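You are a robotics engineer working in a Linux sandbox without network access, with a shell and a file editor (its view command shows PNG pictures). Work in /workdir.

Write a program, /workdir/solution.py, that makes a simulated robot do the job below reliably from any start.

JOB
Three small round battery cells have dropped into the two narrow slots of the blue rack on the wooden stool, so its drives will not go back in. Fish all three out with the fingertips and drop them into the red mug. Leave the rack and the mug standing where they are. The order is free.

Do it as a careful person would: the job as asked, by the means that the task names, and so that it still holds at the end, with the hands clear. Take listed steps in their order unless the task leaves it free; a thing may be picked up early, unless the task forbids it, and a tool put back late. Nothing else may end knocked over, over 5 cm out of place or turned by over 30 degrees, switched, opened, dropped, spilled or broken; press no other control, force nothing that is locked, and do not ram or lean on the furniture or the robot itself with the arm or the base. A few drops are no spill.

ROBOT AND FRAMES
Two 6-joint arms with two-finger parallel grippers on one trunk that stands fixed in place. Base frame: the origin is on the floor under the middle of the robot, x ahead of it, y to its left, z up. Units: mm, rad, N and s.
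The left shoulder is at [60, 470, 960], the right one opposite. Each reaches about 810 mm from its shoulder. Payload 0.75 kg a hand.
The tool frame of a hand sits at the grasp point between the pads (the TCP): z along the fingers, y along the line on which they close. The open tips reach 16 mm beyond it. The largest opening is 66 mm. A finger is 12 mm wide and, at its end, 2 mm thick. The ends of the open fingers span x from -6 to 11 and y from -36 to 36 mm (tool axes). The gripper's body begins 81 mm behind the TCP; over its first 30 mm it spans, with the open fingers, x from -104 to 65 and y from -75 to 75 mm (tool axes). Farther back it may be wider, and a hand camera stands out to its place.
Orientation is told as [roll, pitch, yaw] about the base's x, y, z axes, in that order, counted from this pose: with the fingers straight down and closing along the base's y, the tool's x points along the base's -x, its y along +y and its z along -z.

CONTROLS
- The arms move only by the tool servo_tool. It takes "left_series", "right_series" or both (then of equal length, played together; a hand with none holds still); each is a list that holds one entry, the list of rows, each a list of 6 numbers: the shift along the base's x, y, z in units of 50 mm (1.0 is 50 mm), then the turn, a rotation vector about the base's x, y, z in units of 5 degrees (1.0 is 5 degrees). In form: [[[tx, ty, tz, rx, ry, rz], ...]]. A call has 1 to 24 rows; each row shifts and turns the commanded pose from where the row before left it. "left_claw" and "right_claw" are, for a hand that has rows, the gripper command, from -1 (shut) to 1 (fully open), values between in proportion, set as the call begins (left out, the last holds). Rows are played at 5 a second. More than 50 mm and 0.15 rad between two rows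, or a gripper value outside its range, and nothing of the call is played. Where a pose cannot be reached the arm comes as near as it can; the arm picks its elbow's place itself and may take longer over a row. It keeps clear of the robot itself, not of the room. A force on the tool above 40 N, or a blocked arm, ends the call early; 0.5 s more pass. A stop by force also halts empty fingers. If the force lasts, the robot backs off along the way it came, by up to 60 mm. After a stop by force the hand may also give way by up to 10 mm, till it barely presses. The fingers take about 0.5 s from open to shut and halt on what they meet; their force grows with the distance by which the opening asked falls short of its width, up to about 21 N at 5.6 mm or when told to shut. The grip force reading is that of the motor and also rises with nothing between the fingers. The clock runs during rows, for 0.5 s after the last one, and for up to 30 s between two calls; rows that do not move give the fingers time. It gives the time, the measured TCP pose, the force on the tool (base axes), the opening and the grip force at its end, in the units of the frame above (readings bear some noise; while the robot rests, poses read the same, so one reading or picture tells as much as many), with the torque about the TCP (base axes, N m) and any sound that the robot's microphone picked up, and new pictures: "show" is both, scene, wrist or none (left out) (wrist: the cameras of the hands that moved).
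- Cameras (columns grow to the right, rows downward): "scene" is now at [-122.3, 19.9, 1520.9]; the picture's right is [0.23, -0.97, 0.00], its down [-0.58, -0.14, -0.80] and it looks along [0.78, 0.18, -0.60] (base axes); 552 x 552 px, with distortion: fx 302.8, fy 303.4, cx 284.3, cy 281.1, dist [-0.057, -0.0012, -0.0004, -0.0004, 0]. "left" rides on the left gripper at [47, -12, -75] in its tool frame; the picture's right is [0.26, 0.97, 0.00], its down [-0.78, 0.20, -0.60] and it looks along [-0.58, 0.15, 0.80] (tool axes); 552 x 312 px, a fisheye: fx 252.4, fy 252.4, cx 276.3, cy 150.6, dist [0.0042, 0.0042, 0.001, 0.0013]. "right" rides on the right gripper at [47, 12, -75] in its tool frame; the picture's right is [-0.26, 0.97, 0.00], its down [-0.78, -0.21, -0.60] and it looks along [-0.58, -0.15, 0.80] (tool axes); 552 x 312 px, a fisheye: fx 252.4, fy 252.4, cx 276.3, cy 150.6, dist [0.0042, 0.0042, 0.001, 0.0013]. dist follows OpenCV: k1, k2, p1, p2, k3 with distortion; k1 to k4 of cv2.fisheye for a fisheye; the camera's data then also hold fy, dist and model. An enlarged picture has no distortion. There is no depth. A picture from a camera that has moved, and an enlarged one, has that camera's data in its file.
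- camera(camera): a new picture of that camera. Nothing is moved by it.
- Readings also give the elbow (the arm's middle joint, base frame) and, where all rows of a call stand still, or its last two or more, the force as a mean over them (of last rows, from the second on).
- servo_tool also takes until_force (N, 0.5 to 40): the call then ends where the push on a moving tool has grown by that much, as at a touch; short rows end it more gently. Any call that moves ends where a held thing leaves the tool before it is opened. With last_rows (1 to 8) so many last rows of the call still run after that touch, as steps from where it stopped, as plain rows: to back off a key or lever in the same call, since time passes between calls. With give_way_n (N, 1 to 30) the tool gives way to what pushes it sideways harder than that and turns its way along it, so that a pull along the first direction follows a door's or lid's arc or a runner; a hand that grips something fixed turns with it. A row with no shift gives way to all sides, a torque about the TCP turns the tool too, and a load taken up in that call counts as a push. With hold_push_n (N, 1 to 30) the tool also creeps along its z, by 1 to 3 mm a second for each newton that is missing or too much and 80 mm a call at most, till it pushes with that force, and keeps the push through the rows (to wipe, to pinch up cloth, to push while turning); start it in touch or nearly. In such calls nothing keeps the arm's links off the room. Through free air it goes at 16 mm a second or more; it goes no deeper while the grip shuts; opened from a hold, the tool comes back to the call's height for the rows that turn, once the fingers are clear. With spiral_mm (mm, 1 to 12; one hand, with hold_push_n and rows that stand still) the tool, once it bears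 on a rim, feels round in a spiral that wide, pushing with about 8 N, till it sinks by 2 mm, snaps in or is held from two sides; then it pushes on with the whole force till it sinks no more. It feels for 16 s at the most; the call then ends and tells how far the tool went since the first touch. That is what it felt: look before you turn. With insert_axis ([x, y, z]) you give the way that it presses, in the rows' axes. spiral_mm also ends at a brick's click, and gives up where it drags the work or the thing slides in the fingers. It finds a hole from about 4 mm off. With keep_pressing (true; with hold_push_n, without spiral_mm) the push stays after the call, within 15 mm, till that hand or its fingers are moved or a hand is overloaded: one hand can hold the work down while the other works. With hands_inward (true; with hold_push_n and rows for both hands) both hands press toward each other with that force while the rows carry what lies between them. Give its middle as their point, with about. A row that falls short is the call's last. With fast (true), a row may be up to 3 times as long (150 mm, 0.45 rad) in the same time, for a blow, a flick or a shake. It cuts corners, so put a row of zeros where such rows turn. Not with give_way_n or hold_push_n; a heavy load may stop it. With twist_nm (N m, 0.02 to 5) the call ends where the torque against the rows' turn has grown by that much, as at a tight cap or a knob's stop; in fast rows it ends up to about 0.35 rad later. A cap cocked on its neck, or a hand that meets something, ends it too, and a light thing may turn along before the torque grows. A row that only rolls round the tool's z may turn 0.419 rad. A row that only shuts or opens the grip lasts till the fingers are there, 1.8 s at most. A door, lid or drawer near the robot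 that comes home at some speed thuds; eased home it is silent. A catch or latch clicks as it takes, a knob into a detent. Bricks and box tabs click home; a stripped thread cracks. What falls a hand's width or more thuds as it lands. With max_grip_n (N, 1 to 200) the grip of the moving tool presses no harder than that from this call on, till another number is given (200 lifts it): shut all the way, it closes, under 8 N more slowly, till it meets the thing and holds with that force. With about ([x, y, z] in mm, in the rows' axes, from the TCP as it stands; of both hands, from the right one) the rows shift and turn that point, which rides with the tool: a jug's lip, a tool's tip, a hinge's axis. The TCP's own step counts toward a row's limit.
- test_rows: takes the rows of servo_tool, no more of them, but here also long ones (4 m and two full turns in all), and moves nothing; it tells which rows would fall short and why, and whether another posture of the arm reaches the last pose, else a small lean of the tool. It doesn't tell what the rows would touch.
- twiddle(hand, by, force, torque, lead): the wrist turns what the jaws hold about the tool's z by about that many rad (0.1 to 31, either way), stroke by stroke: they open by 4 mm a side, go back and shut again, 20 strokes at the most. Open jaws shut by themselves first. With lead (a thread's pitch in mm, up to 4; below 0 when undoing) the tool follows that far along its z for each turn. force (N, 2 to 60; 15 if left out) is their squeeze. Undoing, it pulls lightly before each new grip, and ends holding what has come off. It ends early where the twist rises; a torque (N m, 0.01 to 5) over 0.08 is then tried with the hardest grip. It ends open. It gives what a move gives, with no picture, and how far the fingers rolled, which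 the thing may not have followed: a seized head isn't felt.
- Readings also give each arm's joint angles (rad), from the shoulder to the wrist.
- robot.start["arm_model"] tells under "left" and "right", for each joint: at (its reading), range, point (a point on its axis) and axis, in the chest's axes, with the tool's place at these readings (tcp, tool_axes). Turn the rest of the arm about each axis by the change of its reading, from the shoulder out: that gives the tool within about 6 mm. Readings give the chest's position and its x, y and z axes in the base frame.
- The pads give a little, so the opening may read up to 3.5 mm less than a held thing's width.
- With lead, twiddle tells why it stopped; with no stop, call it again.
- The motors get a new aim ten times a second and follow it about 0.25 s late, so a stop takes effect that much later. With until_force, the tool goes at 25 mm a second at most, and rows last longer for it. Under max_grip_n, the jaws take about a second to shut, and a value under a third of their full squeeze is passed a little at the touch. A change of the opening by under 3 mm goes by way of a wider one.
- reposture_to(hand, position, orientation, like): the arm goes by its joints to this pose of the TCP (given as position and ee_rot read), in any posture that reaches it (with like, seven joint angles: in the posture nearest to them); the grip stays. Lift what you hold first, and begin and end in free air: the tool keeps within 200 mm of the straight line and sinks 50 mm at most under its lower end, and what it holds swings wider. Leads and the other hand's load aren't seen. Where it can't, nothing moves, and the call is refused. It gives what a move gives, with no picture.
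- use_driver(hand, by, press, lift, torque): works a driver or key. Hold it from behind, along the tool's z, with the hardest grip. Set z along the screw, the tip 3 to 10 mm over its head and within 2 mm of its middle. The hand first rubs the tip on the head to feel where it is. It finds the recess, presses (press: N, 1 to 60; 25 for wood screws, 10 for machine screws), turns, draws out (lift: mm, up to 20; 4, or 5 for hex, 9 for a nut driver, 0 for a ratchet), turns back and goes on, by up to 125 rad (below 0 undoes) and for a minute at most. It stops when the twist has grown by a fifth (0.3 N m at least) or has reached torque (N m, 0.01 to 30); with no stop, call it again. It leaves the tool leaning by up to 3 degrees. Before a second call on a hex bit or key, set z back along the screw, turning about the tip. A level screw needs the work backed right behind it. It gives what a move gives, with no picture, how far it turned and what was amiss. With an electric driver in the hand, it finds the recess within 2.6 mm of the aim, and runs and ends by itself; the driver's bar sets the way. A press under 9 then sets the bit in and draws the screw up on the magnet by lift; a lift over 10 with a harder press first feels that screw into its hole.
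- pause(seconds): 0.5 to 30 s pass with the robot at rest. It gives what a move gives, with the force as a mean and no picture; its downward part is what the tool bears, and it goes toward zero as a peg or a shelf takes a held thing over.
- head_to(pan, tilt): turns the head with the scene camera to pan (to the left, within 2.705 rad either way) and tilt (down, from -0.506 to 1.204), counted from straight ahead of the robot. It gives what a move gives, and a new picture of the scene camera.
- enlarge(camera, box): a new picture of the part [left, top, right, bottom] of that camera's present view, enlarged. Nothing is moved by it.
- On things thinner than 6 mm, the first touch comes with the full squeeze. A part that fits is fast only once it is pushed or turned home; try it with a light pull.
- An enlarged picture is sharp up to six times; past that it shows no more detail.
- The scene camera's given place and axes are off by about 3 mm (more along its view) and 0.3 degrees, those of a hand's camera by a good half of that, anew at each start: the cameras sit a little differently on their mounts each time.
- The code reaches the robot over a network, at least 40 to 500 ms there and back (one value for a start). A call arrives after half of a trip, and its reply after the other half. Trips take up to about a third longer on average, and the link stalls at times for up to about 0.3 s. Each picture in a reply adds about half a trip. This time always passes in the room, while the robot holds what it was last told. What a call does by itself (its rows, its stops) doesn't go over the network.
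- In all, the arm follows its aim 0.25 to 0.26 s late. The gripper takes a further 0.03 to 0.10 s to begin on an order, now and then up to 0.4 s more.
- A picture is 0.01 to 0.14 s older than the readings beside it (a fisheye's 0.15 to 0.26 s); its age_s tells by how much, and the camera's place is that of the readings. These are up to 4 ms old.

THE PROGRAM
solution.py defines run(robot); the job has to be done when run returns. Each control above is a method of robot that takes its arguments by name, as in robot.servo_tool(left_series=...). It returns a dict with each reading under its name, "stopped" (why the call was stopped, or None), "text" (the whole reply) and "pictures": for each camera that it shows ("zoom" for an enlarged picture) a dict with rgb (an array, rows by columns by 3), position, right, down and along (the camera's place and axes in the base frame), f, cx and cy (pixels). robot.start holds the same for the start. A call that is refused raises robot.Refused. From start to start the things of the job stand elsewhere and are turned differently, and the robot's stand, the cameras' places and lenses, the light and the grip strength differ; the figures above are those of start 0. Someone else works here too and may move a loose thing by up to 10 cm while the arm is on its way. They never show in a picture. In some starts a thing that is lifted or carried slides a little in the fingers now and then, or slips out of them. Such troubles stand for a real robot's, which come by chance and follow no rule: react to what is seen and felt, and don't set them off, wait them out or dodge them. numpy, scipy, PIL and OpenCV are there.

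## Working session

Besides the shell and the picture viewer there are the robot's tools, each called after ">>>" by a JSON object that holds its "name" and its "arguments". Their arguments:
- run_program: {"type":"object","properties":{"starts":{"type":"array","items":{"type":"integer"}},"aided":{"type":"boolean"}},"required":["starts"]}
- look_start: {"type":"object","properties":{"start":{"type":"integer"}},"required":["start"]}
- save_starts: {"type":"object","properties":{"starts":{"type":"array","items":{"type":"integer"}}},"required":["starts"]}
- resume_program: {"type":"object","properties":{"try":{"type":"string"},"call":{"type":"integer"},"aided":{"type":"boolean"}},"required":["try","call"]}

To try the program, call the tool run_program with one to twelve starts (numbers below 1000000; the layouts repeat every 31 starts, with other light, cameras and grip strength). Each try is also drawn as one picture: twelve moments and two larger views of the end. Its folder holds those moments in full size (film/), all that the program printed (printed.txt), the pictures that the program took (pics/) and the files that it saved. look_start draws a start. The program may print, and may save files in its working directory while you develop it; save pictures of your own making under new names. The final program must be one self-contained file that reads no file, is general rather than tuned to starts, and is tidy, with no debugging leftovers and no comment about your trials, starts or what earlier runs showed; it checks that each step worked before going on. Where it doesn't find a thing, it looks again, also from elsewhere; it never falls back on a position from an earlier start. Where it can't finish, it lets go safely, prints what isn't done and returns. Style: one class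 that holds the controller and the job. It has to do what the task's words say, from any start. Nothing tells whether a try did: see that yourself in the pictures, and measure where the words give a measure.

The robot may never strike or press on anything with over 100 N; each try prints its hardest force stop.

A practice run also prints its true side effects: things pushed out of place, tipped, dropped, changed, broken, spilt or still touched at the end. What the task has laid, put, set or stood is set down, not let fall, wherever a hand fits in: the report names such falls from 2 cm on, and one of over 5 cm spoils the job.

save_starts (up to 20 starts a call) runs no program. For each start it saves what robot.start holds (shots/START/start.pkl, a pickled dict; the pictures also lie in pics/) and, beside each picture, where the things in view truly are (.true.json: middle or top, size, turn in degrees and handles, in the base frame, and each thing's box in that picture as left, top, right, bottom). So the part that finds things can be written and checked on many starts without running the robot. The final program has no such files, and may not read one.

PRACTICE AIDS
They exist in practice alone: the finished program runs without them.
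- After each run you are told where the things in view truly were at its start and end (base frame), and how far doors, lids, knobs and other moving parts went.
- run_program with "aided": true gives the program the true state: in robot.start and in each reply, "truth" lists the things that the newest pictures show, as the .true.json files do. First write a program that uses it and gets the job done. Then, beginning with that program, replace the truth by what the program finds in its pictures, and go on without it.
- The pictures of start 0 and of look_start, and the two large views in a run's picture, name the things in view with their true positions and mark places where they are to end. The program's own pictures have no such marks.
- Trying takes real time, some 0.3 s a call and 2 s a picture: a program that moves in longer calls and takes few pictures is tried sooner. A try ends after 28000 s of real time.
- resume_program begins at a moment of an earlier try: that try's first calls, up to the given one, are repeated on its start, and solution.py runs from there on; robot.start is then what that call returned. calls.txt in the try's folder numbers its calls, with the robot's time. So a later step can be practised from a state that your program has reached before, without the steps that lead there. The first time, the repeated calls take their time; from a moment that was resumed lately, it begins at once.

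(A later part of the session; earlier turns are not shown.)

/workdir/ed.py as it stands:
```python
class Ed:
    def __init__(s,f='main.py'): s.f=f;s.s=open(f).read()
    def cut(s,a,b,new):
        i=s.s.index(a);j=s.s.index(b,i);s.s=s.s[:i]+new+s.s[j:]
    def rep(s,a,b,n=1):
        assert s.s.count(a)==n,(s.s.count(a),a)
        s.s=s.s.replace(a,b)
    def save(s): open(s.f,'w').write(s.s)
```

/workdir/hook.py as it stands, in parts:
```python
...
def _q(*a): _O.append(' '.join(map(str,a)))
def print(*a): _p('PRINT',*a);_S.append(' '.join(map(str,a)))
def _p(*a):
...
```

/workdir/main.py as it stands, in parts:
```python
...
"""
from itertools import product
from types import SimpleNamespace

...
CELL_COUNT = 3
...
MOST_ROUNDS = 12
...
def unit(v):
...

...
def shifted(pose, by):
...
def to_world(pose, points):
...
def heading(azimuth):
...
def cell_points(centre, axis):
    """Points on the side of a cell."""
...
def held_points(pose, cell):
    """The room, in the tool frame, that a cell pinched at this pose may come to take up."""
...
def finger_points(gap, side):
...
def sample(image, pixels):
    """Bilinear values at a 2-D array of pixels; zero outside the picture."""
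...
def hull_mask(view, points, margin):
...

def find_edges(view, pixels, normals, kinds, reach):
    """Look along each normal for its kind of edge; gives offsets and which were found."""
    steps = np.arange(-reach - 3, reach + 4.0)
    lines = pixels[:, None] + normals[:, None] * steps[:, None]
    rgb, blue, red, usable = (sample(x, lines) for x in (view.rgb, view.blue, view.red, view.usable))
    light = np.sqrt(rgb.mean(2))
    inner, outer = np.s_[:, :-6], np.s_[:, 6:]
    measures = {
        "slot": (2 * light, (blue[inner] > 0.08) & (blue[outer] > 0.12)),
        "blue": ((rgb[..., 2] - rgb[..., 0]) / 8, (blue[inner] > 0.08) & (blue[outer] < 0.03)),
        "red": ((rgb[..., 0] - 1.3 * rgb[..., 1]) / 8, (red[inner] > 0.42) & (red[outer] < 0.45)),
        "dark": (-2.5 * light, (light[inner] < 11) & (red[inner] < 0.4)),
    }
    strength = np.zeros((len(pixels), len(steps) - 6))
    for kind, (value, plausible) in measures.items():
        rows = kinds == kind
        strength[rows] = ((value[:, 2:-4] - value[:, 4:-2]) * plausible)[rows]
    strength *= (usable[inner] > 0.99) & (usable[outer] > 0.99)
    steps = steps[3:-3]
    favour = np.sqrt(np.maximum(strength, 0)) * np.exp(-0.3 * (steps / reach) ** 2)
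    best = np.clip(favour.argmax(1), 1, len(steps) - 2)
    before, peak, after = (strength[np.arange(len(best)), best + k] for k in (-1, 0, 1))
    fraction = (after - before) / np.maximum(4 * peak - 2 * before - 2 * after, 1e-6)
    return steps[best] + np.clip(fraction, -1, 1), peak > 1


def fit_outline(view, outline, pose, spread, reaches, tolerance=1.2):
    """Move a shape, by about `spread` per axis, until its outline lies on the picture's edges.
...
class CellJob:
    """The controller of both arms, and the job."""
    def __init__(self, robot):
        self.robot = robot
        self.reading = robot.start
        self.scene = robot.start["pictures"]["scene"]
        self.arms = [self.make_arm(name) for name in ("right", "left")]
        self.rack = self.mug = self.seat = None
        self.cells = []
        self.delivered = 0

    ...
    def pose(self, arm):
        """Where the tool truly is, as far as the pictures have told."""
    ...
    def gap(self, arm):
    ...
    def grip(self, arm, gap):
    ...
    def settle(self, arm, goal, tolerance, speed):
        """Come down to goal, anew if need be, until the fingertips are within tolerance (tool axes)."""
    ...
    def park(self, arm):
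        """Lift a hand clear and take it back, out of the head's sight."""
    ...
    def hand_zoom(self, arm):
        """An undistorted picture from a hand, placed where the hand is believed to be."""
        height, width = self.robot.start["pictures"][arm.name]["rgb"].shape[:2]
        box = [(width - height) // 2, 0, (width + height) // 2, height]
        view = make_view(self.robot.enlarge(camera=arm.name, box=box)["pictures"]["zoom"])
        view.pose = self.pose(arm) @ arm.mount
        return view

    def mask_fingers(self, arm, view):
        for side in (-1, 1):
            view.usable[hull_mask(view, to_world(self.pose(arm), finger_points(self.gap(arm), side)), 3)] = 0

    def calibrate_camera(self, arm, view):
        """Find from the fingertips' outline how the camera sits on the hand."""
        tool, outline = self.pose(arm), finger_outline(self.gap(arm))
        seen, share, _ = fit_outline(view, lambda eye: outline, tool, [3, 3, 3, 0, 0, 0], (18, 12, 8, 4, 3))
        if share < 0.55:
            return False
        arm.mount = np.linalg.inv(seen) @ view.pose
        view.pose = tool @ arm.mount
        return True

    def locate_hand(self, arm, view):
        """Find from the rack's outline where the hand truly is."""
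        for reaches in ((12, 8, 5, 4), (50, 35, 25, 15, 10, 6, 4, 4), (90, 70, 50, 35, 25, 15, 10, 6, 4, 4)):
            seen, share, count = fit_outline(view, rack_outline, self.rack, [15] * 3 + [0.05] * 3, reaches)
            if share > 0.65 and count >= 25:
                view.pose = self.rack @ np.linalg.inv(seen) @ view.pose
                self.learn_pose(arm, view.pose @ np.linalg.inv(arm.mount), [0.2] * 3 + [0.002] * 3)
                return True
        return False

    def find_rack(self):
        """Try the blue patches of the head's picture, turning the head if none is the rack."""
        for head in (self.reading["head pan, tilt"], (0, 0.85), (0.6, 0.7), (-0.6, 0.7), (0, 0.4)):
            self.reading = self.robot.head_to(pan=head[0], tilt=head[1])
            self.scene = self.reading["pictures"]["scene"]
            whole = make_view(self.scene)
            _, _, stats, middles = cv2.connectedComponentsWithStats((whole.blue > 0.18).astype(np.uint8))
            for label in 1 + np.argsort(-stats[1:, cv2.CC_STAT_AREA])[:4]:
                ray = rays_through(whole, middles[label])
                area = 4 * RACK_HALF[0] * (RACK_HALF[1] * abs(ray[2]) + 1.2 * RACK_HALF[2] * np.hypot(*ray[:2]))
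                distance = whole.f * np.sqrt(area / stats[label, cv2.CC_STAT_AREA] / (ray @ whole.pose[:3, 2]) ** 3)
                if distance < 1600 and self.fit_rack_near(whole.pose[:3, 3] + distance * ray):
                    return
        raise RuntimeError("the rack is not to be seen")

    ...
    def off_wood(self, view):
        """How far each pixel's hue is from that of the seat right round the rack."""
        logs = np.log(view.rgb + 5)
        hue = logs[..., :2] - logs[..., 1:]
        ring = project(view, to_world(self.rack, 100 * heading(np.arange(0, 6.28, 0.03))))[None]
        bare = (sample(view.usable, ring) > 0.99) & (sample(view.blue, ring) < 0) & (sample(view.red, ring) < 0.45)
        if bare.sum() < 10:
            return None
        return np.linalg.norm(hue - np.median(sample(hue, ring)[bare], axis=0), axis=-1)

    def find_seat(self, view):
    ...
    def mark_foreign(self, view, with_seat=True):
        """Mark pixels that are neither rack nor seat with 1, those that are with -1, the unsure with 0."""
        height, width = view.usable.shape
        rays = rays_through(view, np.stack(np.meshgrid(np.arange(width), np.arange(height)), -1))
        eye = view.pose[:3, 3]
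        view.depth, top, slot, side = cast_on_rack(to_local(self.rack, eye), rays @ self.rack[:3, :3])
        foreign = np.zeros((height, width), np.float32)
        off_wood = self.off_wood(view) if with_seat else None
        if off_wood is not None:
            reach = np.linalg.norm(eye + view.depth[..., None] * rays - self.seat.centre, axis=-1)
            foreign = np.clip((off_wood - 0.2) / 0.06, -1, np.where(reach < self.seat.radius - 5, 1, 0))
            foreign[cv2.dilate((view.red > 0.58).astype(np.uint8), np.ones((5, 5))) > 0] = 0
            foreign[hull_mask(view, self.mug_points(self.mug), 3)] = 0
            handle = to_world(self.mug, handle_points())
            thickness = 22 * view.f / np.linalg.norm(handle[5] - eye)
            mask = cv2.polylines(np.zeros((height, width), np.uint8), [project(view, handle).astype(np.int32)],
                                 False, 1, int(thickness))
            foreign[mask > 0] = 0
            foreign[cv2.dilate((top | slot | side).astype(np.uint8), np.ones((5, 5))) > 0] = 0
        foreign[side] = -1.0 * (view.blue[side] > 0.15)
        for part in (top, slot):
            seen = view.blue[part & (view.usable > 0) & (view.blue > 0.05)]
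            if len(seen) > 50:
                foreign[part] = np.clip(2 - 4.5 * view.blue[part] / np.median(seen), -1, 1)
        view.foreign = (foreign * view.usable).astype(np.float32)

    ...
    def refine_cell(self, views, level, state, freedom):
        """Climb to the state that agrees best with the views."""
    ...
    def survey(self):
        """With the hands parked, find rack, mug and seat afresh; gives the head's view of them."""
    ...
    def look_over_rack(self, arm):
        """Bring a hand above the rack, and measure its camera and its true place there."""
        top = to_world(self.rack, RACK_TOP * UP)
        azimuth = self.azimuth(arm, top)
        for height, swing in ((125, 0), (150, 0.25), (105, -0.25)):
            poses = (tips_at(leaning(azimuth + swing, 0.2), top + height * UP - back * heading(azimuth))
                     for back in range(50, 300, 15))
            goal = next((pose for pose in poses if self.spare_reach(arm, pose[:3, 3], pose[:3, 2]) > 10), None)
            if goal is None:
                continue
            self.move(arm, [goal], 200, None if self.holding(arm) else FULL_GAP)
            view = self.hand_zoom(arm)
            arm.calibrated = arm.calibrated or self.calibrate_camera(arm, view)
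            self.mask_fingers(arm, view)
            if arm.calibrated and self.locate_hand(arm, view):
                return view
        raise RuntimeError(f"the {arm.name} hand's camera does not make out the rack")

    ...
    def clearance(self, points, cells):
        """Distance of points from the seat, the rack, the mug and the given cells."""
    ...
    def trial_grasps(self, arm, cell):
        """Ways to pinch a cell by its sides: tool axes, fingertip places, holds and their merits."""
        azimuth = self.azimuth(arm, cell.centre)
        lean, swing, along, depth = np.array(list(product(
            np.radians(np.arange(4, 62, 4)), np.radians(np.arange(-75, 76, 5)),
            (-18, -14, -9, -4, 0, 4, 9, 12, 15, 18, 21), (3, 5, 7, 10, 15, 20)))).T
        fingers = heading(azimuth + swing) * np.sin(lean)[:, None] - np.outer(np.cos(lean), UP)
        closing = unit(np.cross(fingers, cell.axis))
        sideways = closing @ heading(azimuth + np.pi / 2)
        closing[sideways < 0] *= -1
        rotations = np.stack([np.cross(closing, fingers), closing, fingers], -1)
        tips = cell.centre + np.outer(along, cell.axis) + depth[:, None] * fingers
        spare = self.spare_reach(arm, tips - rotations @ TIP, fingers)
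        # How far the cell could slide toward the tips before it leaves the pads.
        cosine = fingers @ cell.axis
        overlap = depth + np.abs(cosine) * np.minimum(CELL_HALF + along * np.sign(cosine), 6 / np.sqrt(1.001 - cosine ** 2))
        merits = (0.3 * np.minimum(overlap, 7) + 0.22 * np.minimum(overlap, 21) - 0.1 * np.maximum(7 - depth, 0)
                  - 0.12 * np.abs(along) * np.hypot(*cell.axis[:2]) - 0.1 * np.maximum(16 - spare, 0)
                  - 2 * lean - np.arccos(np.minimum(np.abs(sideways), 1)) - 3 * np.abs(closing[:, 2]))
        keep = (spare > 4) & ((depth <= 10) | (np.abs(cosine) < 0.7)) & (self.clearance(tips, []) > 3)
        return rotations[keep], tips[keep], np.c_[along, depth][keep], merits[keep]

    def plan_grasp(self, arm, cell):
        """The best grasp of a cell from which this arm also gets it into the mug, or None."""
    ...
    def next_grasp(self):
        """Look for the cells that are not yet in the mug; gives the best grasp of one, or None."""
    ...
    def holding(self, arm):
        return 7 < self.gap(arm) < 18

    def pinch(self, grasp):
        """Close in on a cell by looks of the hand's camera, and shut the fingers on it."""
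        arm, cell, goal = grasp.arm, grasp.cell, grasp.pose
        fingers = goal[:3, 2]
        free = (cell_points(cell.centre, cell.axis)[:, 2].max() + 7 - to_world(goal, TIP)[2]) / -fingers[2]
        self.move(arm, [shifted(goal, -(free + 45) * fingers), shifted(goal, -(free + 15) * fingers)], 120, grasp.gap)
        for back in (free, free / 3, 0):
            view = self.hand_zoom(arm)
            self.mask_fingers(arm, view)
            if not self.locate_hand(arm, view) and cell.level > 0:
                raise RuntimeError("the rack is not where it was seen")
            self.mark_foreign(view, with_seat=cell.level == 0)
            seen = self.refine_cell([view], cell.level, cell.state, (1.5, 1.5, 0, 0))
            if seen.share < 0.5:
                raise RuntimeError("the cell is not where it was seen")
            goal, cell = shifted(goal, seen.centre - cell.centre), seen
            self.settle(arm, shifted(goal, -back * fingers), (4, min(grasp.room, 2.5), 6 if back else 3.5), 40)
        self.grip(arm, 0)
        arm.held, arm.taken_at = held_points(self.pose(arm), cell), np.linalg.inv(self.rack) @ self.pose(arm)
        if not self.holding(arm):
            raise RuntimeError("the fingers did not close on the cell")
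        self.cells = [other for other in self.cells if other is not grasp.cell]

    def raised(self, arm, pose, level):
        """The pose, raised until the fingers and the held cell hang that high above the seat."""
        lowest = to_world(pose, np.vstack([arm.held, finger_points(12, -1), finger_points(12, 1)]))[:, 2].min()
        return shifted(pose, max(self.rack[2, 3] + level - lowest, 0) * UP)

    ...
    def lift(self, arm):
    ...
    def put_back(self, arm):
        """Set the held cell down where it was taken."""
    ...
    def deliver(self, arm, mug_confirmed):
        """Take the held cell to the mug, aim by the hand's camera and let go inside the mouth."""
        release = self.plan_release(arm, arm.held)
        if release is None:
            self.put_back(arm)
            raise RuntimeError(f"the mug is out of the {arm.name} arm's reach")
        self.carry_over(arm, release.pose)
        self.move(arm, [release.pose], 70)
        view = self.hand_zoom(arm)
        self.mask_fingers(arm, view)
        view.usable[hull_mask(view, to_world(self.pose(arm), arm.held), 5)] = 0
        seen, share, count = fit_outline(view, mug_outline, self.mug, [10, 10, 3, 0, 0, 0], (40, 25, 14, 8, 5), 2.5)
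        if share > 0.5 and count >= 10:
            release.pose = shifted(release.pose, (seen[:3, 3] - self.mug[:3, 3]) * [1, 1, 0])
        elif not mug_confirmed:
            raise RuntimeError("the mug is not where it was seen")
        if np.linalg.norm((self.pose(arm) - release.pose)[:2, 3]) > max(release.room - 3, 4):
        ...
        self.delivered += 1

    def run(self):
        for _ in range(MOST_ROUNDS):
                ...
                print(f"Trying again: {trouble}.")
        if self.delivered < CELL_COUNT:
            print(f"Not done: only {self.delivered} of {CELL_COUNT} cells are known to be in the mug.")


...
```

View /tmp/a.png

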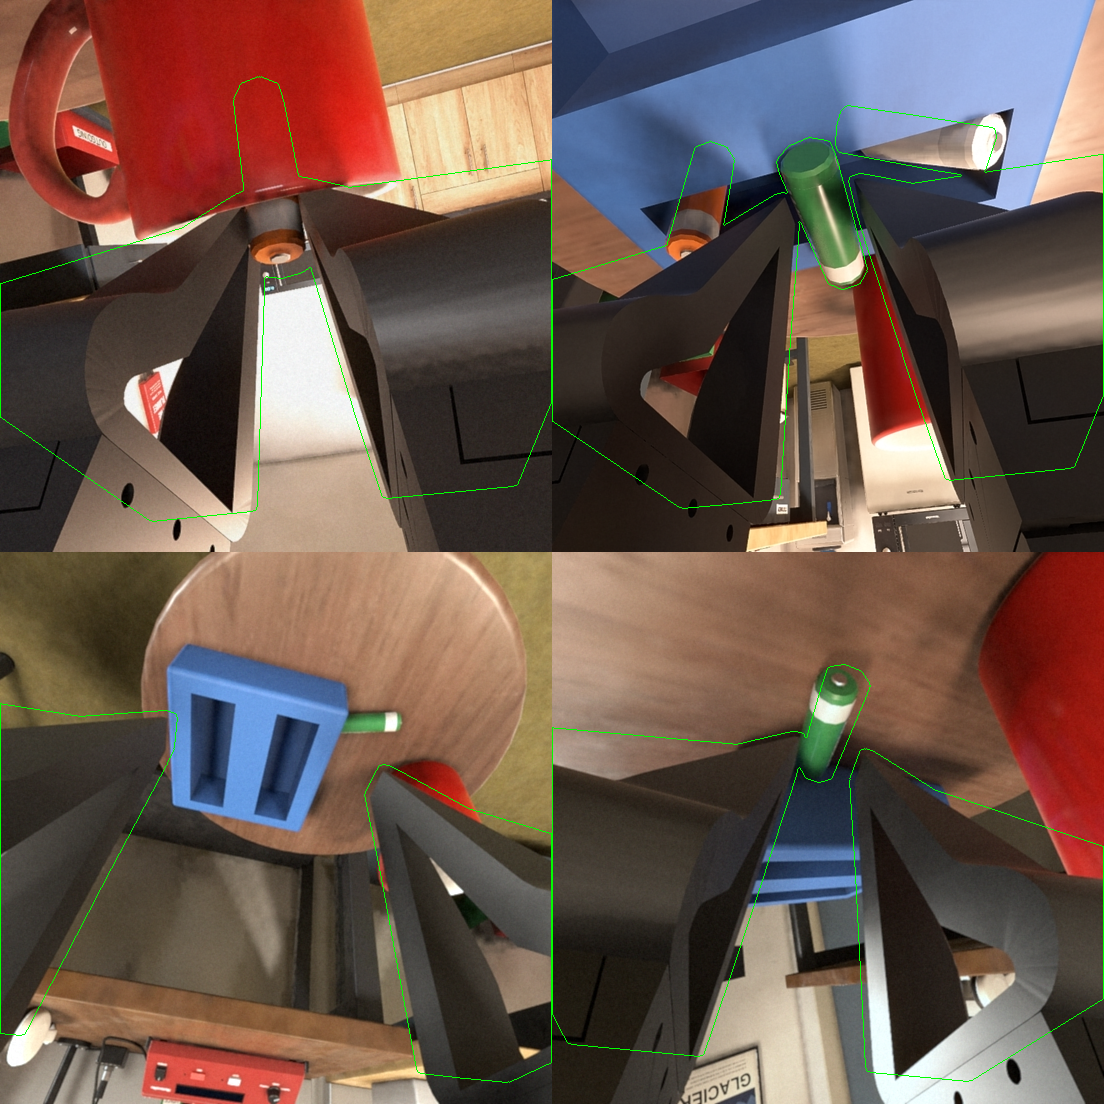

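```bash
cd /workdir && python3 - <<'E'
from ed import Ed
e=Ed()
e.rep('from itertools import product\n','from copy import copy\nfrom itertools import cycle, islice, product\n')
e.rep('''def find_edges(view,''','''def without_cells(view, cells):
    """A copy of a view in which the pixels of these cells are left out."""
    rest = copy(view)
    for cell in cells:
        rest.usable = rest.usable * ~hull_mask(view, cell_points(cell.centre, cell.axis), 3)
    return rest


def find_edges(view,''')
e.cut('    def mask_fingers(','    def calibrate_camera','''    def mask_hand(self, arm, view):
        """Leave out the pixels of the fingers and of what they hold."""
        parts = [arm.held] if self.holding(arm) else []
        for side in (-1, 1):
            points = finger_points(self.gap(arm), side)
            parts += [points[points[:, 2] > -45], points[points[:, 2] < -5]]
        for part in parts:
            view.usable[hull_mask(view, to_world(self.pose(arm), part), 5)] = 0

''')
e.rep('''        view.pose = self.pose(arm) @ arm.mount
        return view
''','''        view.pose = self.pose(arm) @ arm.mount
        arm.calibrated = arm.calibrated or self.calibrate_camera(arm, view)
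        self.mask_hand(arm, view)
        return view
''')
e.rep('''            arm.calibrated = arm.calibrated or self.calibrate_camera(arm, view)
            self.mask_fingers(arm, view)
''','')
e.rep('''        for reaches in ((12, 8, 5, 4), (50,''','''        bare = without_cells(view, self.cells)
        for reaches in ((12, 8, 5, 4), (50,''')
e.rep('fit_outline(view, rack_outline, self.rack, [15] * 3','fit_outline(bare, rack_outline, self.rack, [15] * 3')
e.cut('''        for back in (free, free / 3, 0):''','''    def raised(''','''        others = [other for other in self.cells if other is not cell]
        for back in (free, free / 3, 0):
            view = without_cells(self.hand_zoom(arm), others)
            if cell.level > 0 and not self.locate_hand(arm, view):
                raise RuntimeError("the rack is not where it was seen")
            self.mark_foreign(view, with_seat=cell.level == 0)
            seen = self.refine_cell([view], cell.level, cell.state, (1.5, 1.5, 0, 0))
            if seen.share < 0.5:
                raise RuntimeError("the cell is not where it was seen")
            goal, cell = shifted(goal, seen.centre - cell.centre), seen
            tolerance = (4, np.clip(grasp.room, 1.5, 2.5), 6 if back else 3.5)
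            self.settle(arm, shifted(goal, -back * fingers), tolerance, 40)
        arm.held, arm.taken_at = held_points(self.pose(arm), cell), np.linalg.inv(self.rack) @ self.pose(arm)
        self.grip(arm, 0)
        if not self.holding(arm):
            self.grip(arm, grasp.gap)
            raise RuntimeError("the fingers did not close on the cell")
        self.cells = others

''')
e.rep('''        view = self.hand_zoom(arm)
        self.mask_fingers(arm, view)
        self.locate_hand(arm, view)
''','''        self.locate_hand(arm, self.hand_zoom(arm))
''')
e.rep('''        self.mask_fingers(arm, view)
        view.usable[hull_mask(view, to_world(self.pose(arm), arm.held), 5)] = 0
''','')
e.rep('[10, 10, 3, 0, 0, 0]','[10, 10, 6, 0, 0, 0]')
e.rep('''        return 7 < self.gap(arm) < 18
''','''        return arm.held is not None and 7 < self.gap(arm) < 18
''')
e.rep('''        if bare.sum() < 10:
            return None
        return np.linalg.norm(hue - np.median(sample(hue, ring)[bare], axis=0), axis=-1)
''','''        wood = sample(hue, ring)[bare] if bare.sum() >= 10 else hue[view.usable > 0]
        return np.linalg.norm(hue - np.median(wood, axis=0), axis=-1)
''')
e.rep('''        off_wood = self.off_wood(view) if with_seat else None
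        if off_wood is not None:
''','''        if with_seat:
''')
e.rep('np.clip((off_wood - 0.2) / 0.06','np.clip((self.off_wood(view) - 0.2) / 0.06')
e.rep('''        for head in (self.reading["head pan, tilt"], (0, 0.85), (0.6, 0.7), (-0.6, 0.7), (0, 0.4)):
            self.reading = self.robot.head_to(pan=head[0], tilt=head[1])
''','''        for pan, tilt in islice(self.gazes, 5):
            self.reading = self.robot.head_to(pan=pan, tilt=tilt)
''')
e.rep('''        self.rack = self.mug = self.seat = None
''','''        self.gazes = cycle([robot.start["head pan, tilt"], (0, 0.85), (-0.5, 0.7), (0.5, 0.7), (0, 0.45)])
        self.rack = self.mug = self.seat = None
''')
e.cut('''    def run(self):''','''        if self.delivered < CELL_COUNT:''','''    def move_one_cell(self):
        """Bring one more cell to the mug; True if there is none left that can be taken."""
        for arm in self.arms:
            self.park(arm)
        for arm in filter(self.holding, self.arms):
            before = self.mug[:3, 3]
            self.survey()
            self.look_over_rack(arm)
            self.deliver(arm, mug_confirmed=np.linalg.norm(self.mug[:3, 3] - before) < 3)
            return False
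        grasp = self.next_grasp()
        if grasp is None:
            return True
        self.pinch(grasp)
        self.lift(grasp.arm)
        self.deliver(grasp.arm, mug_confirmed=False)
        return False

    def clear_hands(self):
        for arm in self.arms:
            if self.holding(arm):
                self.put_back(arm)
            self.park(arm)
        return True

    def repeat(self, step, most):
        """Run a step until it reports that it is through, but no more than so many times."""
        for _ in range(most):
            try:
                if step():
                    return
            except (RuntimeError, self.robot.Refused) as trouble:
                print(f"Setback: {trouble}.")

    def run(self):
        self.repeat(self.move_one_cell, MOST_ROUNDS)
        self.repeat(self.clear_hands, 3)
''')
e.rep('(-18, -14, -9, -4, 0, 4, 9, 12, 15, 18, 21), (3, 5, 7, 10, 15, 20)','(-18, -14, -9, -4, 0, 4, 9, 12, 15, 18, 21, 23.5), (3, 5, 7, 10, 15, 20)')
e.rep('(self.clearance(tips, []) > 3)','(self.clearance(tips, []) > 1.5)')
e.save()
E
cat > t10.py <<'E'
import pickle,sys,time
exec(open('main.py').read()+open('hook.py').read())
for run,idx in (('015_start54',(84,89)),('015_start39',(23,102))):
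    D=pickle.load(open(f'/tmp/d/{run}.pkl','rb'))
    j=CellJob.__new__(CellJob);_J[0]=j
    arms=[[x for x in D if x['i']==i][0]['arm'] for i in idx];e=[x for x in D if x['i']==idx[0]][0]
    j.reading=e['reading'];j.rack=e['rack'];j.mug=e['mug']
    for c,a in (([38.3,26.8,30.8],[.46,-.18,.87]),([-34,28.7,29.6],[-.56,-.26,.79]),([34,28.7,29.6],[.56,-.26,.79]),([0,31,31.4],[0,.45,.89]),([10,29,31.4],[0,-.45,.89]),([45.5,37.5,30.5],[0,0,1])):
        cell=SimpleNamespace(centre=to_world(j.rack,np.array(c)),axis=j.rack[:3,:3]@unit(np.array(a,float)),level=6);j.cells=[cell];_q(run,c,a)
        for arm in arms: j.plan_grasp(arm,cell)
_b.print('\n'.join(_O))
E
python3 t10.py
```

```text
015_start54 [38.3, 26.8, 30.8] [0.46, -0.18, 0.87]
[156.2 #-1] plan_grasp right none (0.7s)
[156.2 #-1] plan_grasp left tips [50.9 21.9 48.9] lean 40 z [0.6, -0.23, -0.77] y [0.36, 0.93, 0.0] gap 20 room 0.8 score -0.9 (1.0s)
015_start54 [-34, 28.7, 29.6] [-0.56, -0.26, 0.79]
[156.2 #-1] plan_grasp right none (0.7s)
[156.2 #-1] plan_grasp left none (0.7s)
015_start54 [34, 28.7, 29.6] [0.56, -0.26, 0.79]
[156.2 #-1] plan_grasp right none (0.7s)
[156.2 #-1] plan_grasp left none (0.7s)
015_start54 [0, 31, 31.4] [0, 0.45, 0.89]
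[156.2 #-1] plan_grasp right tips [-0.  36.7 36.9] lean 32 z [-0.01, 0.53, -0.85] y [-1.0, -0.01, 0.01] gap 25 room 4.4 score 6.1 (0.8s)
[156.2 #-1] plan_grasp left tips [ 1.7 34.8 30.7] lean 32 z [0.35, 0.4, -0.85] y [-0.91, 0.38, -0.19] gap 20 room 0.7 score 0.7 (1.1s)
015_start54 [10, 29, 31.4] [0, -0.45, 0.89]
[156.2 #-1] plan_grasp right tips [10.  25.8 45.7] lean 48 z [-0.0, 0.74, -0.67] y [-1.0, -0.01, -0.0] gap 20 room 2.2 score 4.0 (1.0s)
[156.2 #-1] plan_grasp left tips [11.8 25.3 30.7] lean 32 z [0.37, -0.38, -0.85] y [0.89, 0.41, 0.21] gap 20 room 0.5 score 0.3 (1.1s)
015_start54 [45.5, 37.5, 30.5] [0, 0, 1]
[156.2 #-1] plan_grasp right tips [45.6 39.1 51.5] lean 32 z [0.03, 0.53, -0.85] y [-1.0, 0.05, 0.0] gap 28 room 3.9 score 4.9 (0.8s)
[156.2 #-1] plan_grasp left tips [47.3 37.5 51.6] lean 36 z [0.59, -0.0, -0.81] y [0.0, 1.0, 0.0] gap 28 room 3.7 score 4.6 (1.1s)
015_start39 [38.3, 26.8, 30.8] [0.46, -0.18, 0.87]
[ 44.2 #-1] plan_grasp right tips [49.1 23.2 48.3] lean 12 z [0.0, 0.21, -0.98] y [-0.01, 0.98, 0.21] gap 20 room 0.8 score -1.4 (0.9s)
[ 44.2 #-1] plan_grasp left none (0.6s)
015_start39 [-34, 28.7, 29.6] [-0.56, -0.26, 0.79]
[ 44.2 #-1] plan_grasp right none (0.7s)
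[ 44.2 #-1] plan_grasp left none (0.7s)
015_start39 [34, 28.7, 29.6] [0.56, -0.26, 0.79]
[ 44.2 #-1] plan_grasp right none (0.7s)
[ 44.2 #-1] plan_grasp left none (0.7s)
015_start39 [0, 31, 31.4] [0, 0.45, 0.89]
[ 44.2 #-1] plan_grasp right tips [ 0.1 35.6 25.4] lean 16 z [0.01, 0.28, -0.96] y [-1.0, 0.02, -0.01] gap 22 room 4.0 score 9.5 (1.0s)
[ 44.2 #-1] plan_grasp left none (0.7s)
015_start39 [10, 29, 31.4] [0, -0.45, 0.89]
[ 44.2 #-1] plan_grasp right tips [10.  30.  26.5] lean 12 z [-0.01, 0.21, -0.98] y [-1.0, 0.02, 0.01] gap 20 room 2.5 score 7.5 (1.5s)
[ 44.2 #-1] plan_grasp left none (0.6s)
015_start39 [45.5, 37.5, 30.5] [0, 0, 1]
[ 44.2 #-1] plan_grasp right tips [45.6 38.3 51.1] lean 16 z [0.03, 0.27, -0.96] y [-0.99, 0.12, 0.0] gap 34 room 4.8 score 5.6 (0.9s)
[ 44.2 #-1] plan_grasp left tips [47.9 37.4 52.2] lean 52 z [0.79, -0.05, -0.62] y [0.06, 1.0, 0.0] gap 34 room 3.3 score 3.3 (0.8s)
```

```bash
cd /workdir && cp main.py main_v7.py && cat main.py hook.py > solution.py && df -h /workdir /tmp | tail -2 && du -sh runs
```

```text
/dev/vda        252G  4.5G   77G   6% /
/dev/vda        252G  4.5G   77G   6% /
2.6G	runs
```

>>> {"name": "run_program", "arguments": {"starts": [61,62,63,66,68,85,43,44,45,46,47,48], "aided": true}}

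```text
start 61: the program ran to its end; ended at 129 s after 73 calls; force stops 0; side effects: none; picture: runs/016_start61/film.png
truly, at the start (base frame, mm): rechargeable cell middle [566.0, -42.0, 769.0], turned -45.0 degrees; mug middle [641.0, 76.0, 786.0], turned 59.0 degrees; rechargeable cell middle [523.0, 0.0, 769.0], turned -45.0 degrees; rechargeable cell middle [544.0, -22.0, 791.0], turned -45.0 degrees; disk rack middle [523.0, -42.0, 761.0], turned -45.0 degrees
truly, at the end (base frame, mm): mug middle [640.0, 75.0, 786.0], turned 59.0 degrees; disk rack middle [523.0, -42.0, 761.0], turned -45.0 degrees
 delivered 3

start 62: the program ran to its end; ended at 117 s after 73 calls; force stops 0; side effects: none; picture: runs/016_start62/film.png
truly, at the start (base frame, mm): mug middle [606.0, 80.0, 786.0], turned 115.0 degrees; rechargeable cell middle [509.0, 14.0, 791.0], turned -45.0 degrees; disk rack middle [488.0, -7.0, 761.0], turned -45.0 degrees
truly, at the end (base frame, mm): mug middle [606.0, 80.0, 786.0], turned 115.0 degrees; disk rack middle [488.0, -7.0, 761.0], turned -45.0 degrees
 delivered 3

start 63: the program ran to its end; ended at 122 s after 78 calls; force stops 0; side effects: none; picture: runs/016_start63/film.png
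truly, at the start (base frame, mm): rechargeable cell middle [566.0, -42.0, 769.0], turned -45.0 degrees; mug middle [609.0, 85.0, 786.0], turned -167.0 degrees; rechargeable cell middle [544.0, -22.0, 791.0], turned -45.0 degrees; disk rack middle [523.0, -42.0, 761.0], turned -45.0 degrees
truly, at the end (base frame, mm): mug middle [609.0, 85.0, 786.0], turned -167.0 degrees; disk rack middle [523.0, -42.0, 761.0], turned -45.0 degrees
 delivered 3

start 66: the program ran to its end; ended at 118 s after 73 calls; force stops 0; side effects: none; picture: runs/016_start66/film.png
truly, at the start (base frame, mm): mug middle [603.0, 96.0, 786.0], turned 61.0 degrees; rechargeable cell middle [509.0, 14.0, 791.0], turned -45.0 degrees; disk rack middle [488.0, -7.0, 761.0], turned -45.0 degrees
truly, at the end (base frame, mm): mug middle [603.0, 96.0, 786.0], turned 61.0 degrees; disk rack middle [488.0, -7.0, 761.0], turned -45.0 degrees
 delivered 3

start 68: the program ran to its end; ended at 107 s after 73 calls; force stops 0; side effects: none; picture: runs/016_start68/film.png
truly, at the start (base frame, mm): rechargeable cell middle [566.0, -42.0, 769.0], turned -45.0 degrees; mug middle [617.0, 88.0, 786.0], turned 126.0 degrees; rechargeable cell middle [523.0, 0.0, 769.0], turned -45.0 degrees; rechargeable cell middle [544.0, -22.0, 791.0], turned -45.0 degrees; disk rack middle [523.0, -42.0, 761.0], turned -45.0 degrees
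truly, at the end (base frame, mm): mug middle [617.0, 88.0, 786.0], turned 126.0 degrees; disk rack middle [523.0, -42.0, 761.0], turned -45.0 degrees
 delivered 3

start 85: the program ran to its end; ended at 117 s after 78 calls; force stops 0; side effects: none; picture: runs/016_start85/film.png
truly, at the start (base frame, mm): rechargeable cell middle [530.0, -7.0, 769.0], turned -45.0 degrees; mug middle [599.0, 79.0, 786.0], turned -141.0 degrees; rechargeable cell middle [488.0, 35.0, 769.0], turned -45.0 degrees; rechargeable cell middle [509.0, 14.0, 791.0], turned -45.0 degrees; disk rack middle [488.0, -7.0, 761.0], turned -45.0 degrees
truly, at the end (base frame, mm): mug middle [599.0, 78.0, 786.0], turned -141.0 degrees; disk rack middle [488.0, -7.0, 761.0], turned -45.0 degrees
 delivered 3

start 43: the program ran to its end; ended at 132 s after 73 calls; force stops 0; side effects: none; picture: runs/016_start43/film.png
truly, at the start (base frame, mm): rechargeable cell middle [530.0, -78.0, 769.0], turned -45.0 degrees; mug middle [573.0, 51.0, 786.0], turned -3.0 degrees; rechargeable cell middle [488.0, -35.0, 769.0], turned -45.0 degrees; rechargeable cell middle [509.0, -57.0, 791.0], turned -45.0 degrees; disk rack middle [488.0, -78.0, 761.0], turned -45.0 degrees
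truly, at the end (base frame, mm): mug middle [573.0, 51.0, 786.0], turned -3.0 degrees; disk rack middle [488.0, -78.0, 761.0], turned -45.0 degrees
 delivered 3

start 44: the program ran to its end; ended at 118 s after 73 calls; force stops 0; side effects: none; picture: runs/016_start44/film.png
truly, at the start (base frame, mm): rechargeable cell middle [530.0, -148.0, 769.0], turned -45.0 degrees; mug middle [607.0, -60.0, 786.0], turned 19.0 degrees; rechargeable cell middle [488.0, -106.0, 769.0], turned -45.0 degrees; rechargeable cell middle [509.0, -128.0, 791.0], turned -45.0 degrees; disk rack middle [488.0, -148.0, 761.0], turned -45.0 degrees
truly, at the end (base frame, mm): mug middle [607.0, -60.0, 786.0], turned 19.0 degrees; disk rack middle [488.0, -148.0, 761.0], turned -45.0 degrees
 delivered 3

start 45: the program ran to its end; ended at 116 s after 73 calls; force stops 0; side effects: none; picture: runs/016_start45/film.png
truly, at the start (base frame, mm): rechargeable cell middle [530.0, -78.0, 769.0], turned -45.0 degrees; mug middle [625.0, -3.0, 786.0], turned -43.0 degrees; rechargeable cell middle [488.0, -35.0, 769.0], turned -45.0 degrees; rechargeable cell middle [509.0, -57.0, 791.0], turned -45.0 degrees; disk rack middle [488.0, -78.0, 761.0], turned -45.0 degrees
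truly, at the end (base frame, mm): mug middle [625.0, -3.0, 786.0], turned -43.0 degrees; rechargeable cell middle [598.0, 1.0, 771.0], turned -40.0 degrees; rechargeable cell middle [632.0, 26.0, 770.0], turned -58.0 degrees; disk rack middle [488.0, -78.0, 761.0], turned -45.0 degrees
 delivered 3

start 46: the program ran to its end; ended at 114 s after 73 calls; force stops 0; side effects: none; picture: runs/016_start46/film.png
truly, at the start (base frame, mm): rechargeable cell middle [566.0, -113.0, 769.0], turned -45.0 degrees; mug middle [593.0, 15.0, 786.0], turned 50.0 degrees; rechargeable cell middle [523.0, -71.0, 769.0], turned -45.0 degrees; rechargeable cell middle [544.0, -92.0, 791.0], turned -45.0 degrees; disk rack middle [523.0, -113.0, 761.0], turned -45.0 degrees
truly, at the end (base frame, mm): mug middle [593.0, 15.0, 786.0], turned 50.0 degrees; disk rack middle [523.0, -113.0, 761.0], turned -45.0 degrees
 delivered 3

start 47: the program ran to its end; ended at 114 s after 73 calls; force stops 0; side effects: none; picture: runs/016_start47/film.png
truly, at the start (base frame, mm): rechargeable cell middle [530.0, -78.0, 769.0], turned -45.0 degrees; mug middle [631.0, -35.0, 786.0], turned 142.0 degrees; rechargeable cell middle [488.0, -35.0, 769.0], turned -45.0 degrees; rechargeable cell middle [509.0, -57.0, 791.0], turned -45.0 degrees; disk rack middle [488.0, -78.0, 761.0], turned -45.0 degrees
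truly, at the end (base frame, mm): mug middle [631.0, -35.0, 786.0], turned 142.0 degrees; rechargeable cell middle [635.0, -34.0, 753.0], turned 130.0 degrees; disk rack middle [488.0, -78.0, 761.0], turned -45.0 degrees
 delivered 3

start 48: the program ran to its end; ended at 106 s after 73 calls; force stops 0; side effects: none; picture: runs/016_start48/film.png
truly, at the start (base frame, mm): rechargeable cell middle [530.0, -78.0, 769.0], turned -45.0 degrees; mug middle [586.0, 42.0, 786.0], turned -140.0 degrees; rechargeable cell middle [488.0, -35.0, 769.0], turned -45.0 degrees; rechargeable cell middle [509.0, -57.0, 791.0], turned -45.0 degrees; disk rack middle [488.0, -78.0, 761.0], turned -45.0 degrees
truly, at the end (base frame, mm): mug middle [586.0, 42.0, 786.0], turned -140.0 degrees; disk rack middle [488.0, -78.0, 761.0], turned -45.0 degrees
 delivered 3
```

```bash
cd /workdir && python3 t6.py 'runs/016_*'; for s in 61 85; do echo == $s; grep -A7 'plan_release' runs/016_start$s/log.txt | grep -v '^--' | cut -c1-190; done
```

```text
016_start43  | S d16 -1 2 | L d15 0 3 | S d23 -1 2
016_start44  | S d16 -1 2 | S d17 -0 | L d20 -1 2
016_start45  | S d15 -0 1 | L d15 2 5 | S d22 -1
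016_start46  | S d17 -0 2 | L d13 -3 0 | S d23 -0 2
016_start47  | S d17 0 3 | L d20 4 5 | S d21 1 4
016_start48  | S d18 0 2 | L d16 0 1 | S d22 0 3
016_start61  | S d18 1 2 | S d12 -0 | L d5 -0 3
016_start62  | S d16 1 1 | L d12 -0 1 | S d17 1 2
016_start63  | S d10 0 1 | S d12 -0 1 | L d14 2 4
016_start66  | S d18 -0 1 | L d13 -0 1 | S d17 -1 1
016_start68  | S d16 0 0 | S d16 -0 1 | L d5 -0 2
016_start85  | S d17 -0 1 | S d13 -1 2 | L d18 -1 2
== 61
[ 33.4 #20] plan_release right tips-mug [ -2.3  -2.2 103.5] cell-mug [ 0.   0.  89.8] lean 68 risk 0.0 
[ 37.3 #21] move r tips [  1.2 143.2 151.9] lean 68 err [ 4.1  1.6 -0.5] q [0.76, 1.07, 0.76, -0.09, 0.17, 0.02] F 30 gap 12.4 
[ 39.4 #22] move r tips [  4.1 145.4 101.5] lean 68 err [ 1.8 -1.2  1. ] q [0.75, 1.18, 0.72, -0.08, 0.11, 0.01] F 13 gap 12.4 
[ 39.4 #23] TRUTH cell [629.  58. 830.] yaw -36.0 tilt 35
[ 39.4 #23] wrist mug fit [ 0.6 -1.1  2.4] share 0.87 n 26
[ 41.6 #24] grip 22.0 gap 21.6 force 0.1 
[ 44.1 #25] move r tips [  3.4  93.3 162.4] lean 64 err [-1.  -1.6  2. ] q [0.75, 0.84, 1.15, -0.11, 0.08, 0.05] F 26 gap 21.6 
[ 47.4 #26] move r tips [  -0.9 -317.8  321.6] lean 14 err [ -0.6   0.6 -10.2] q [0.71, -0.29, 1.84, -0.03, 1.4, -0.04] F 14 gap 21.6 
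[ 71.9 #41] plan_release right tips-mug [ -5.4  -4.9 102.9] cell-mug [ 0.   0.  86.1] lean 66 risk 0.0 
[ 76.0 #42] move r tips [  3.8 140.8 157.4] lean 65 err [ 1.5 -0.4  0.3] q [0.75, 1.06, 0.73, -0.02, 0.25, -0.03] F 31 gap 12.8 
[ 78.2 #43] move r tips [  3.1 141.5 102.2] lean 66 err [0.5 0.2 0.6] q [0.75, 1.16, 0.74, -0.03, 0.14, -0.03] F 13 gap 12.8 
[ 78.2 #44] wrist mug fit [-1.1 -1.7  1.2] share 0.73 n 24
[ 80.4 #45] grip 22.0 gap 21.6 force 0.0 
[ 82.8 #46] move r tips [ -0.5  88.8 162.5] lean 64 err [-1.1  0.9  0.6] q [0.76, 0.82, 1.17, -0.09, 0.07, 0.03] F 25 gap 21.6 
[ 86.1 #47] move r tips [  -1.2 -315.4  318.1] lean 13 err [-2.2  1.  -6.3] q [0.7, -0.27, 1.82, -0.03, 1.4, -0.05] F 12 gap 21.6 
[ 86.1 #48] TRUTH cell [642.  49. 753.] yaw -44.0 tilt 90
[106.1 #62] plan_release right tips-mug [  0.9   0.8 108.3] cell-mug [ -3.   -2.7 110.4] lean 70 risk 0.7 
[110.8 #63] move r tips [  5.  147.9 129.6] lean 69 err [ 3.  -1.4 -0.5] q [0.75, 1.14, 0.72, -0.0, 0.12, -0.05] F 31 gap 12.4 
[112.5 #64] move r tips [  2.9 149.4 106.3] lean 69 err [1.9 0.8 0.6] q [0.76, 1.2, 0.69, -0.01, 0.09, -0.04] F 31 gap 12.4 
[112.5 #65] TRUTH cell [626.  59. 844.] yaw -57.0 tilt 48
[112.5 #65] wrist mug fit [ 0.2 -2.2  3.5] share 0.82 n 23
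[114.5 #66] grip 22.0 gap 21.6 force 0.0 
[117.0 #67] move r tips [ -0.5 100.4 163.8] lean 65 err [-2.   1.1  2.2] q [0.76, 0.87, 1.1, 0.0, 0.08, -0.07] F 28 gap 21.6 
[120.3 #68] move r tips [  -1.6 -316.1  319.5] lean 13 err [-1.8  1.3 -7.7] q [0.7, -0.27, 1.82, -0.03, 1.41, -0.05] F 8 gap 21.6 
== 85
[ 28.4 #20] plan_release right tips-mug [ -3.8  -3.9 104.3] cell-mug [ 0.   0.  91.3] lean 70 risk 0.0 
[ 31.3 #21] move r tips [ 20.3 148.3 150.3] lean 69 err [ 4.5 -1.5 -0.6] q [0.77, 1.1, 0.73, 0.04, 0.16, -0.07] F 33 gap 12.8 
[ 33.3 #22] move r tips [ 18.  150.9 102.5] lean 69 err [1.5 0.8 1.1] q [0.77, 1.2, 0.69, -0.0, 0.1, -0.02] F 34 gap 12.8 
[ 33.3 #23] TRUTH cell [606.  86. 832.] yaw -34.0 tilt 37
[ 33.3 #23] wrist mug fit [3. 1. 2.] share 0.93 n 27
[ 35.4 #24] grip 22.0 gap 21.8 force 0.1 
[ 37.6 #25] move r tips [ 16.9  94.9 162.9] lean 66 err [-0.2  1.1 -0. ] q [0.77, 0.84, 1.15, -0.05, 0.07, 0.03] F 28 gap 21.8 
[ 40.6 #26] move r tips [  44.  -304.8  318.4] lean 14 err [ -2.1   1.5 -12.1] q [0.7, -0.23, 1.78, 0.02, 1.42, -0.04] F 16 gap 21.8 
[ 59.8 #41] plan_release right tips-mug [ -5.7  -5.7 105.3] cell-mug [ 0.   0.  89.1] lean 70 risk 0.0 
[ 62.6 #42] move r tips [ 18.  147.4 154. ] lean 70 err [3.  0.9 1.1] q [0.77, 1.1, 0.73, 0.02, 0.16, -0.03] F 32 gap 12.8 
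[ 64.4 #43] move r tips [ 16.7 147.3 105.7] lean 70 err [-0.4  2.3 -0.2] q [0.78, 1.18, 0.72, -0.02, 0.07, -0.0] F 21 gap 12.8 
[ 64.4 #44] TRUTH cell [604.  90. 831.] yaw -52.0 tilt 38
[ 64.4 #44] wrist mug fit [ 3.2 -3.1  2.2] share 0.87 n 26
[ 66.0 #45] grip 22.0 gap 21.8 force 0.1 
[ 68.3 #46] move r tips [ 18.8  94.9 162.3] lean 65 err [ 0.  -1.   1.4] q [0.77, 0.85, 1.13, 0.02, 0.08, -0.05] F 29 gap 21.8 
[ 71.3 #47] move r tips [  48.7 -304.5  316.9] lean 14 err [ -2.4  -3.2 -10.4] q [0.68, -0.22, 1.77, 0.03, 1.42, -0.08] F 17 gap 21.8 
[ 98.0 #67] plan_release left tips-mug [ 9.9 -6.9 80.3] cell-mug [ 0.   0.  97.6] lean 30 risk 0.4 
[102.6 #68] move l tips [ 31.4 155.6 113.1] lean 30 err [ 0.9 -2.   2.2] q [0.6, 0.99, 0.69, -0.01, 0.98, 0.01] F 32 gap 9.6 
[104.0 #69] move l tips [ 32.1 157.   81.1] lean 30 err [-1.5 -0.8 -0.1] q [0.6, 1.03, 0.74, -0.01, 0.89, 0.02] F 7 gap 9.6 
[104.0 #70] TRUTH cell [608.  90. 835.] yaw 52.0 tilt 104
[104.0 #70] wrist mug fit [ 5. -1.  2.] share 0.62 n 28
[105.8 #71] grip 22.0 gap 21.8 force 0.0 
[108.2 #72] move l tips [ -3.8 153.3 158.5] lean 30 err [-2.8  3.1 -2.2] q [0.6, 0.77, 0.97, -0.01, 0.92, 0.01] F 31 gap 21.8 
[111.0 #73] move l tips [-321.8   64.7  314.9] lean 13 err [-1.1  3.2 -8.6] q [0.68, -0.26, 1.82, 0.01, 1.39, -0.02] F 15 gap 21.8 
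```

```bash
cd /workdir && python3 - <<'E'
from ed import Ed
e=Ed()
e.rep('self.clearance(hand, self.cells).min(1) > 5]','self.clearance(hand, self.cells).min(1) > 7]')
e.save()
E
cat > moved.py <<'E'

# ---- practice: make the beliefs stale, as if a thing had been moved
_MV=dict(n=0,rng=None)
def _away(j,frm,to):
    d=(to-frm)[:2];a=np.arctan2(d[1],d[0])+_MV['rng'].uniform(-1.6,1.6)
    return _MV['rng'].uniform(15,90)*heading(a)
_ng=CellJob.next_grasp;_lf=CellJob.lift
def _next(s):
    if len(_LOG)<6: _MV.update(n=0,rng=np.random.default_rng(int(s.robot.start['pictures']['scene']['rgb'].sum())))
    g=_ng(s);_MV['n']+=1
    if g and _MV['n']==1:
        d=_away(s,s.mug[:3,3],s.rack[:3,3]);_p('FAKE rack',d)
        s.rack=shifted(s.rack,d);g.pose=shifted(g.pose,d)
        for c in s.cells: c.centre=c.centre+d;c.state=c.state+np.r_[d[:2],0,0]
    if g and s.delivered==1 and not _MV.get(id(s)):
        _MV[id(s)]=1;d=_away(s,s.mug[:3,3],np.array([60,-470,0]));_p('FAKE mug early',d);s.mug=shifted(s.mug,d)
    return g
def _lift(s,arm):
    _lf(s,arm)
    if s.delivered==2 and _MV.get(id(s))!=2:
        _MV[id(s)]=2;d=_away(s,s.mug[:3,3],np.array([60,-470,0]));_p('FAKE mug late',d);s.mug=shifted(s.mug,d)
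CellJob.next_grasp=_next;CellJob.lift=_lift
E
cat main.py hook.py moved.py > solution.py
```

```text
(no output)
```

>>> {"name": "run_program", "arguments": {"starts": [49,50,51,52,53,55], "aided": true}}

```text
start 49: the program ran to its end; ended at 142 s after 96 calls; force stops 0; side effects: none; picture: runs/017_start49/film.png
truly, at the start (base frame, mm): rechargeable cell middle [566.0, -113.0, 769.0], turned -45.0 degrees; mug middle [599.0, 19.0, 786.0], turned -14.0 degrees; rechargeable cell middle [523.0, -71.0, 769.0], turned -45.0 degrees; rechargeable cell middle [544.0, -92.0, 791.0], turned -45.0 degrees; disk rack middle [523.0, -113.0, 761.0], turned -45.0 degrees
truly, at the end (base frame, mm): mug middle [599.0, 19.0, 786.0], turned -14.0 degrees; disk rack middle [523.0, -113.0, 761.0], turned -45.0 degrees
Setback: the rack is not where it was seen.
Setback: the mug is not seen in its place.
Setback: the mug is not where it was seen. delivered 3

start 50: the program ran to its end; ended at 154 s after 96 calls; force stops 0; side effects: none; picture: runs/017_start50/film.png
truly, at the start (base frame, mm): rechargeable cell middle [566.0, -42.0, 769.0], turned -45.0 degrees; mug middle [643.0, 45.0, 786.0], turned 11.0 degrees; rechargeable cell middle [523.0, 0.0, 769.0], turned -45.0 degrees; rechargeable cell middle [544.0, -21.0, 791.0], turned -45.0 degrees; disk rack middle [523.0, -42.0, 761.0], turned -45.0 degrees
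truly, at the end (base frame, mm): mug middle [643.0, 45.0, 786.0], turned 11.0 degrees; disk rack middle [523.0, -42.0, 761.0], turned -45.0 degrees
Setback: the rack is not where it was seen.
Setback: the mug is not seen in its place.
Setback: the mug is not where it was seen. delivered 3

start 51: the program ran to its end; ended at 146 s after 96 calls; force stops 0; side effects: none; picture: runs/017_start51/film.png
truly, at the start (base frame, mm): rechargeable cell middle [530.0, -78.0, 769.0], turned -45.0 degrees; mug middle [576.0, 46.0, 786.0], turned -1.0 degrees; rechargeable cell middle [488.0, -35.0, 769.0], turned -45.0 degrees; rechargeable cell middle [509.0, -57.0, 791.0], turned -45.0 degrees; disk rack middle [488.0, -78.0, 761.0], turned -45.0 degrees
truly, at the end (base frame, mm): mug middle [576.0, 45.0, 786.0], turned -1.0 degrees; rechargeable cell middle [582.0, 57.0, 770.0], turned -4.0 degrees; disk rack middle [488.0, -78.0, 761.0], turned -45.0 degrees
Setback: the cell is not where it was seen.
Setback: the mug is not seen in its place.
Setback: the mug is not where it was seen. delivered 3

start 52: the program ran to its end; ended at 150 s after 93 calls; force stops 0; side effects: none; picture: runs/017_start52/film.png
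truly, at the start (base frame, mm): rechargeable cell middle [530.0, -78.0, 769.0], turned -45.0 degrees; mug middle [566.0, 45.0, 786.0], turned -30.0 degrees; rechargeable cell middle [488.0, -35.0, 769.0], turned -45.0 degrees; rechargeable cell middle [509.0, -57.0, 791.0], turned -45.0 degrees; disk rack middle [488.0, -78.0, 761.0], turned -45.0 degrees
truly, at the end (base frame, mm): mug middle [566.0, 45.0, 786.0], turned -30.0 degrees; rechargeable cell middle [569.0, 66.0, 771.0], turned -65.0 degrees; disk rack middle [488.0, -78.0, 761.0], turned -45.0 degrees
Setback: the rack is not seen in its place.
Setback: the mug is not seen in its place.
Setback: the mug is not where it was seen. delivered 3

start 53: the program ran to its end; ended at 134 s after 89 calls; force stops 0; side effects: none; picture: runs/017_start53/film.png
truly, at the start (base frame, mm): rechargeable cell middle [566.0, -113.0, 769.0], turned -45.0 degrees; mug middle [608.0, -11.0, 786.0], turned -46.0 degrees; rechargeable cell middle [523.0, -71.0, 769.0], turned -45.0 degrees; rechargeable cell middle [544.0, -92.0, 791.0], turned -45.0 degrees; disk rack middle [523.0, -113.0, 761.0], turned -45.0 degrees
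truly, at the end (base frame, mm): mug middle [608.0, -11.0, 786.0], turned -46.0 degrees; disk rack middle [523.0, -113.0, 761.0], turned -45.0 degrees
Setback: the rack is not where it was seen.
Setback: the mug is not seen in its place. delivered 3

start 55: the program ran to its end; ended at 148 s after 96 calls; force stops 0; side effects: none; picture: runs/017_start55/film.png
truly, at the start (base frame, mm): rechargeable cell middle [530.0, -7.0, 769.0], turned -45.0 degrees; mug middle [613.0, 47.0, 786.0], turned -60.0 degrees; rechargeable cell middle [488.0, 35.0, 769.0], turned -45.0 degrees; rechargeable cell middle [509.0, 14.0, 791.0], turned -45.0 degrees; disk rack middle [488.0, -7.0, 761.0], turned -45.0 degrees
truly, at the end (base frame, mm): rechargeable cell middle [599.0, 58.0, 753.0], turned -48.0 degrees; mug middle [613.0, 47.0, 786.0], turned -60.0 degrees; rechargeable cell middle [595.0, 76.0, 753.0], turned -56.0 degrees; rechargeable cell middle [617.0, 52.0, 753.0], turned 141.0 degrees; disk rack middle [488.0, -7.0, 761.0], turned -45.0 degrees
Setback: the cell is not where it was seen.
Setback: the mug is not seen in its place.
Setback: the mug is not where it was seen. delivered 3
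```

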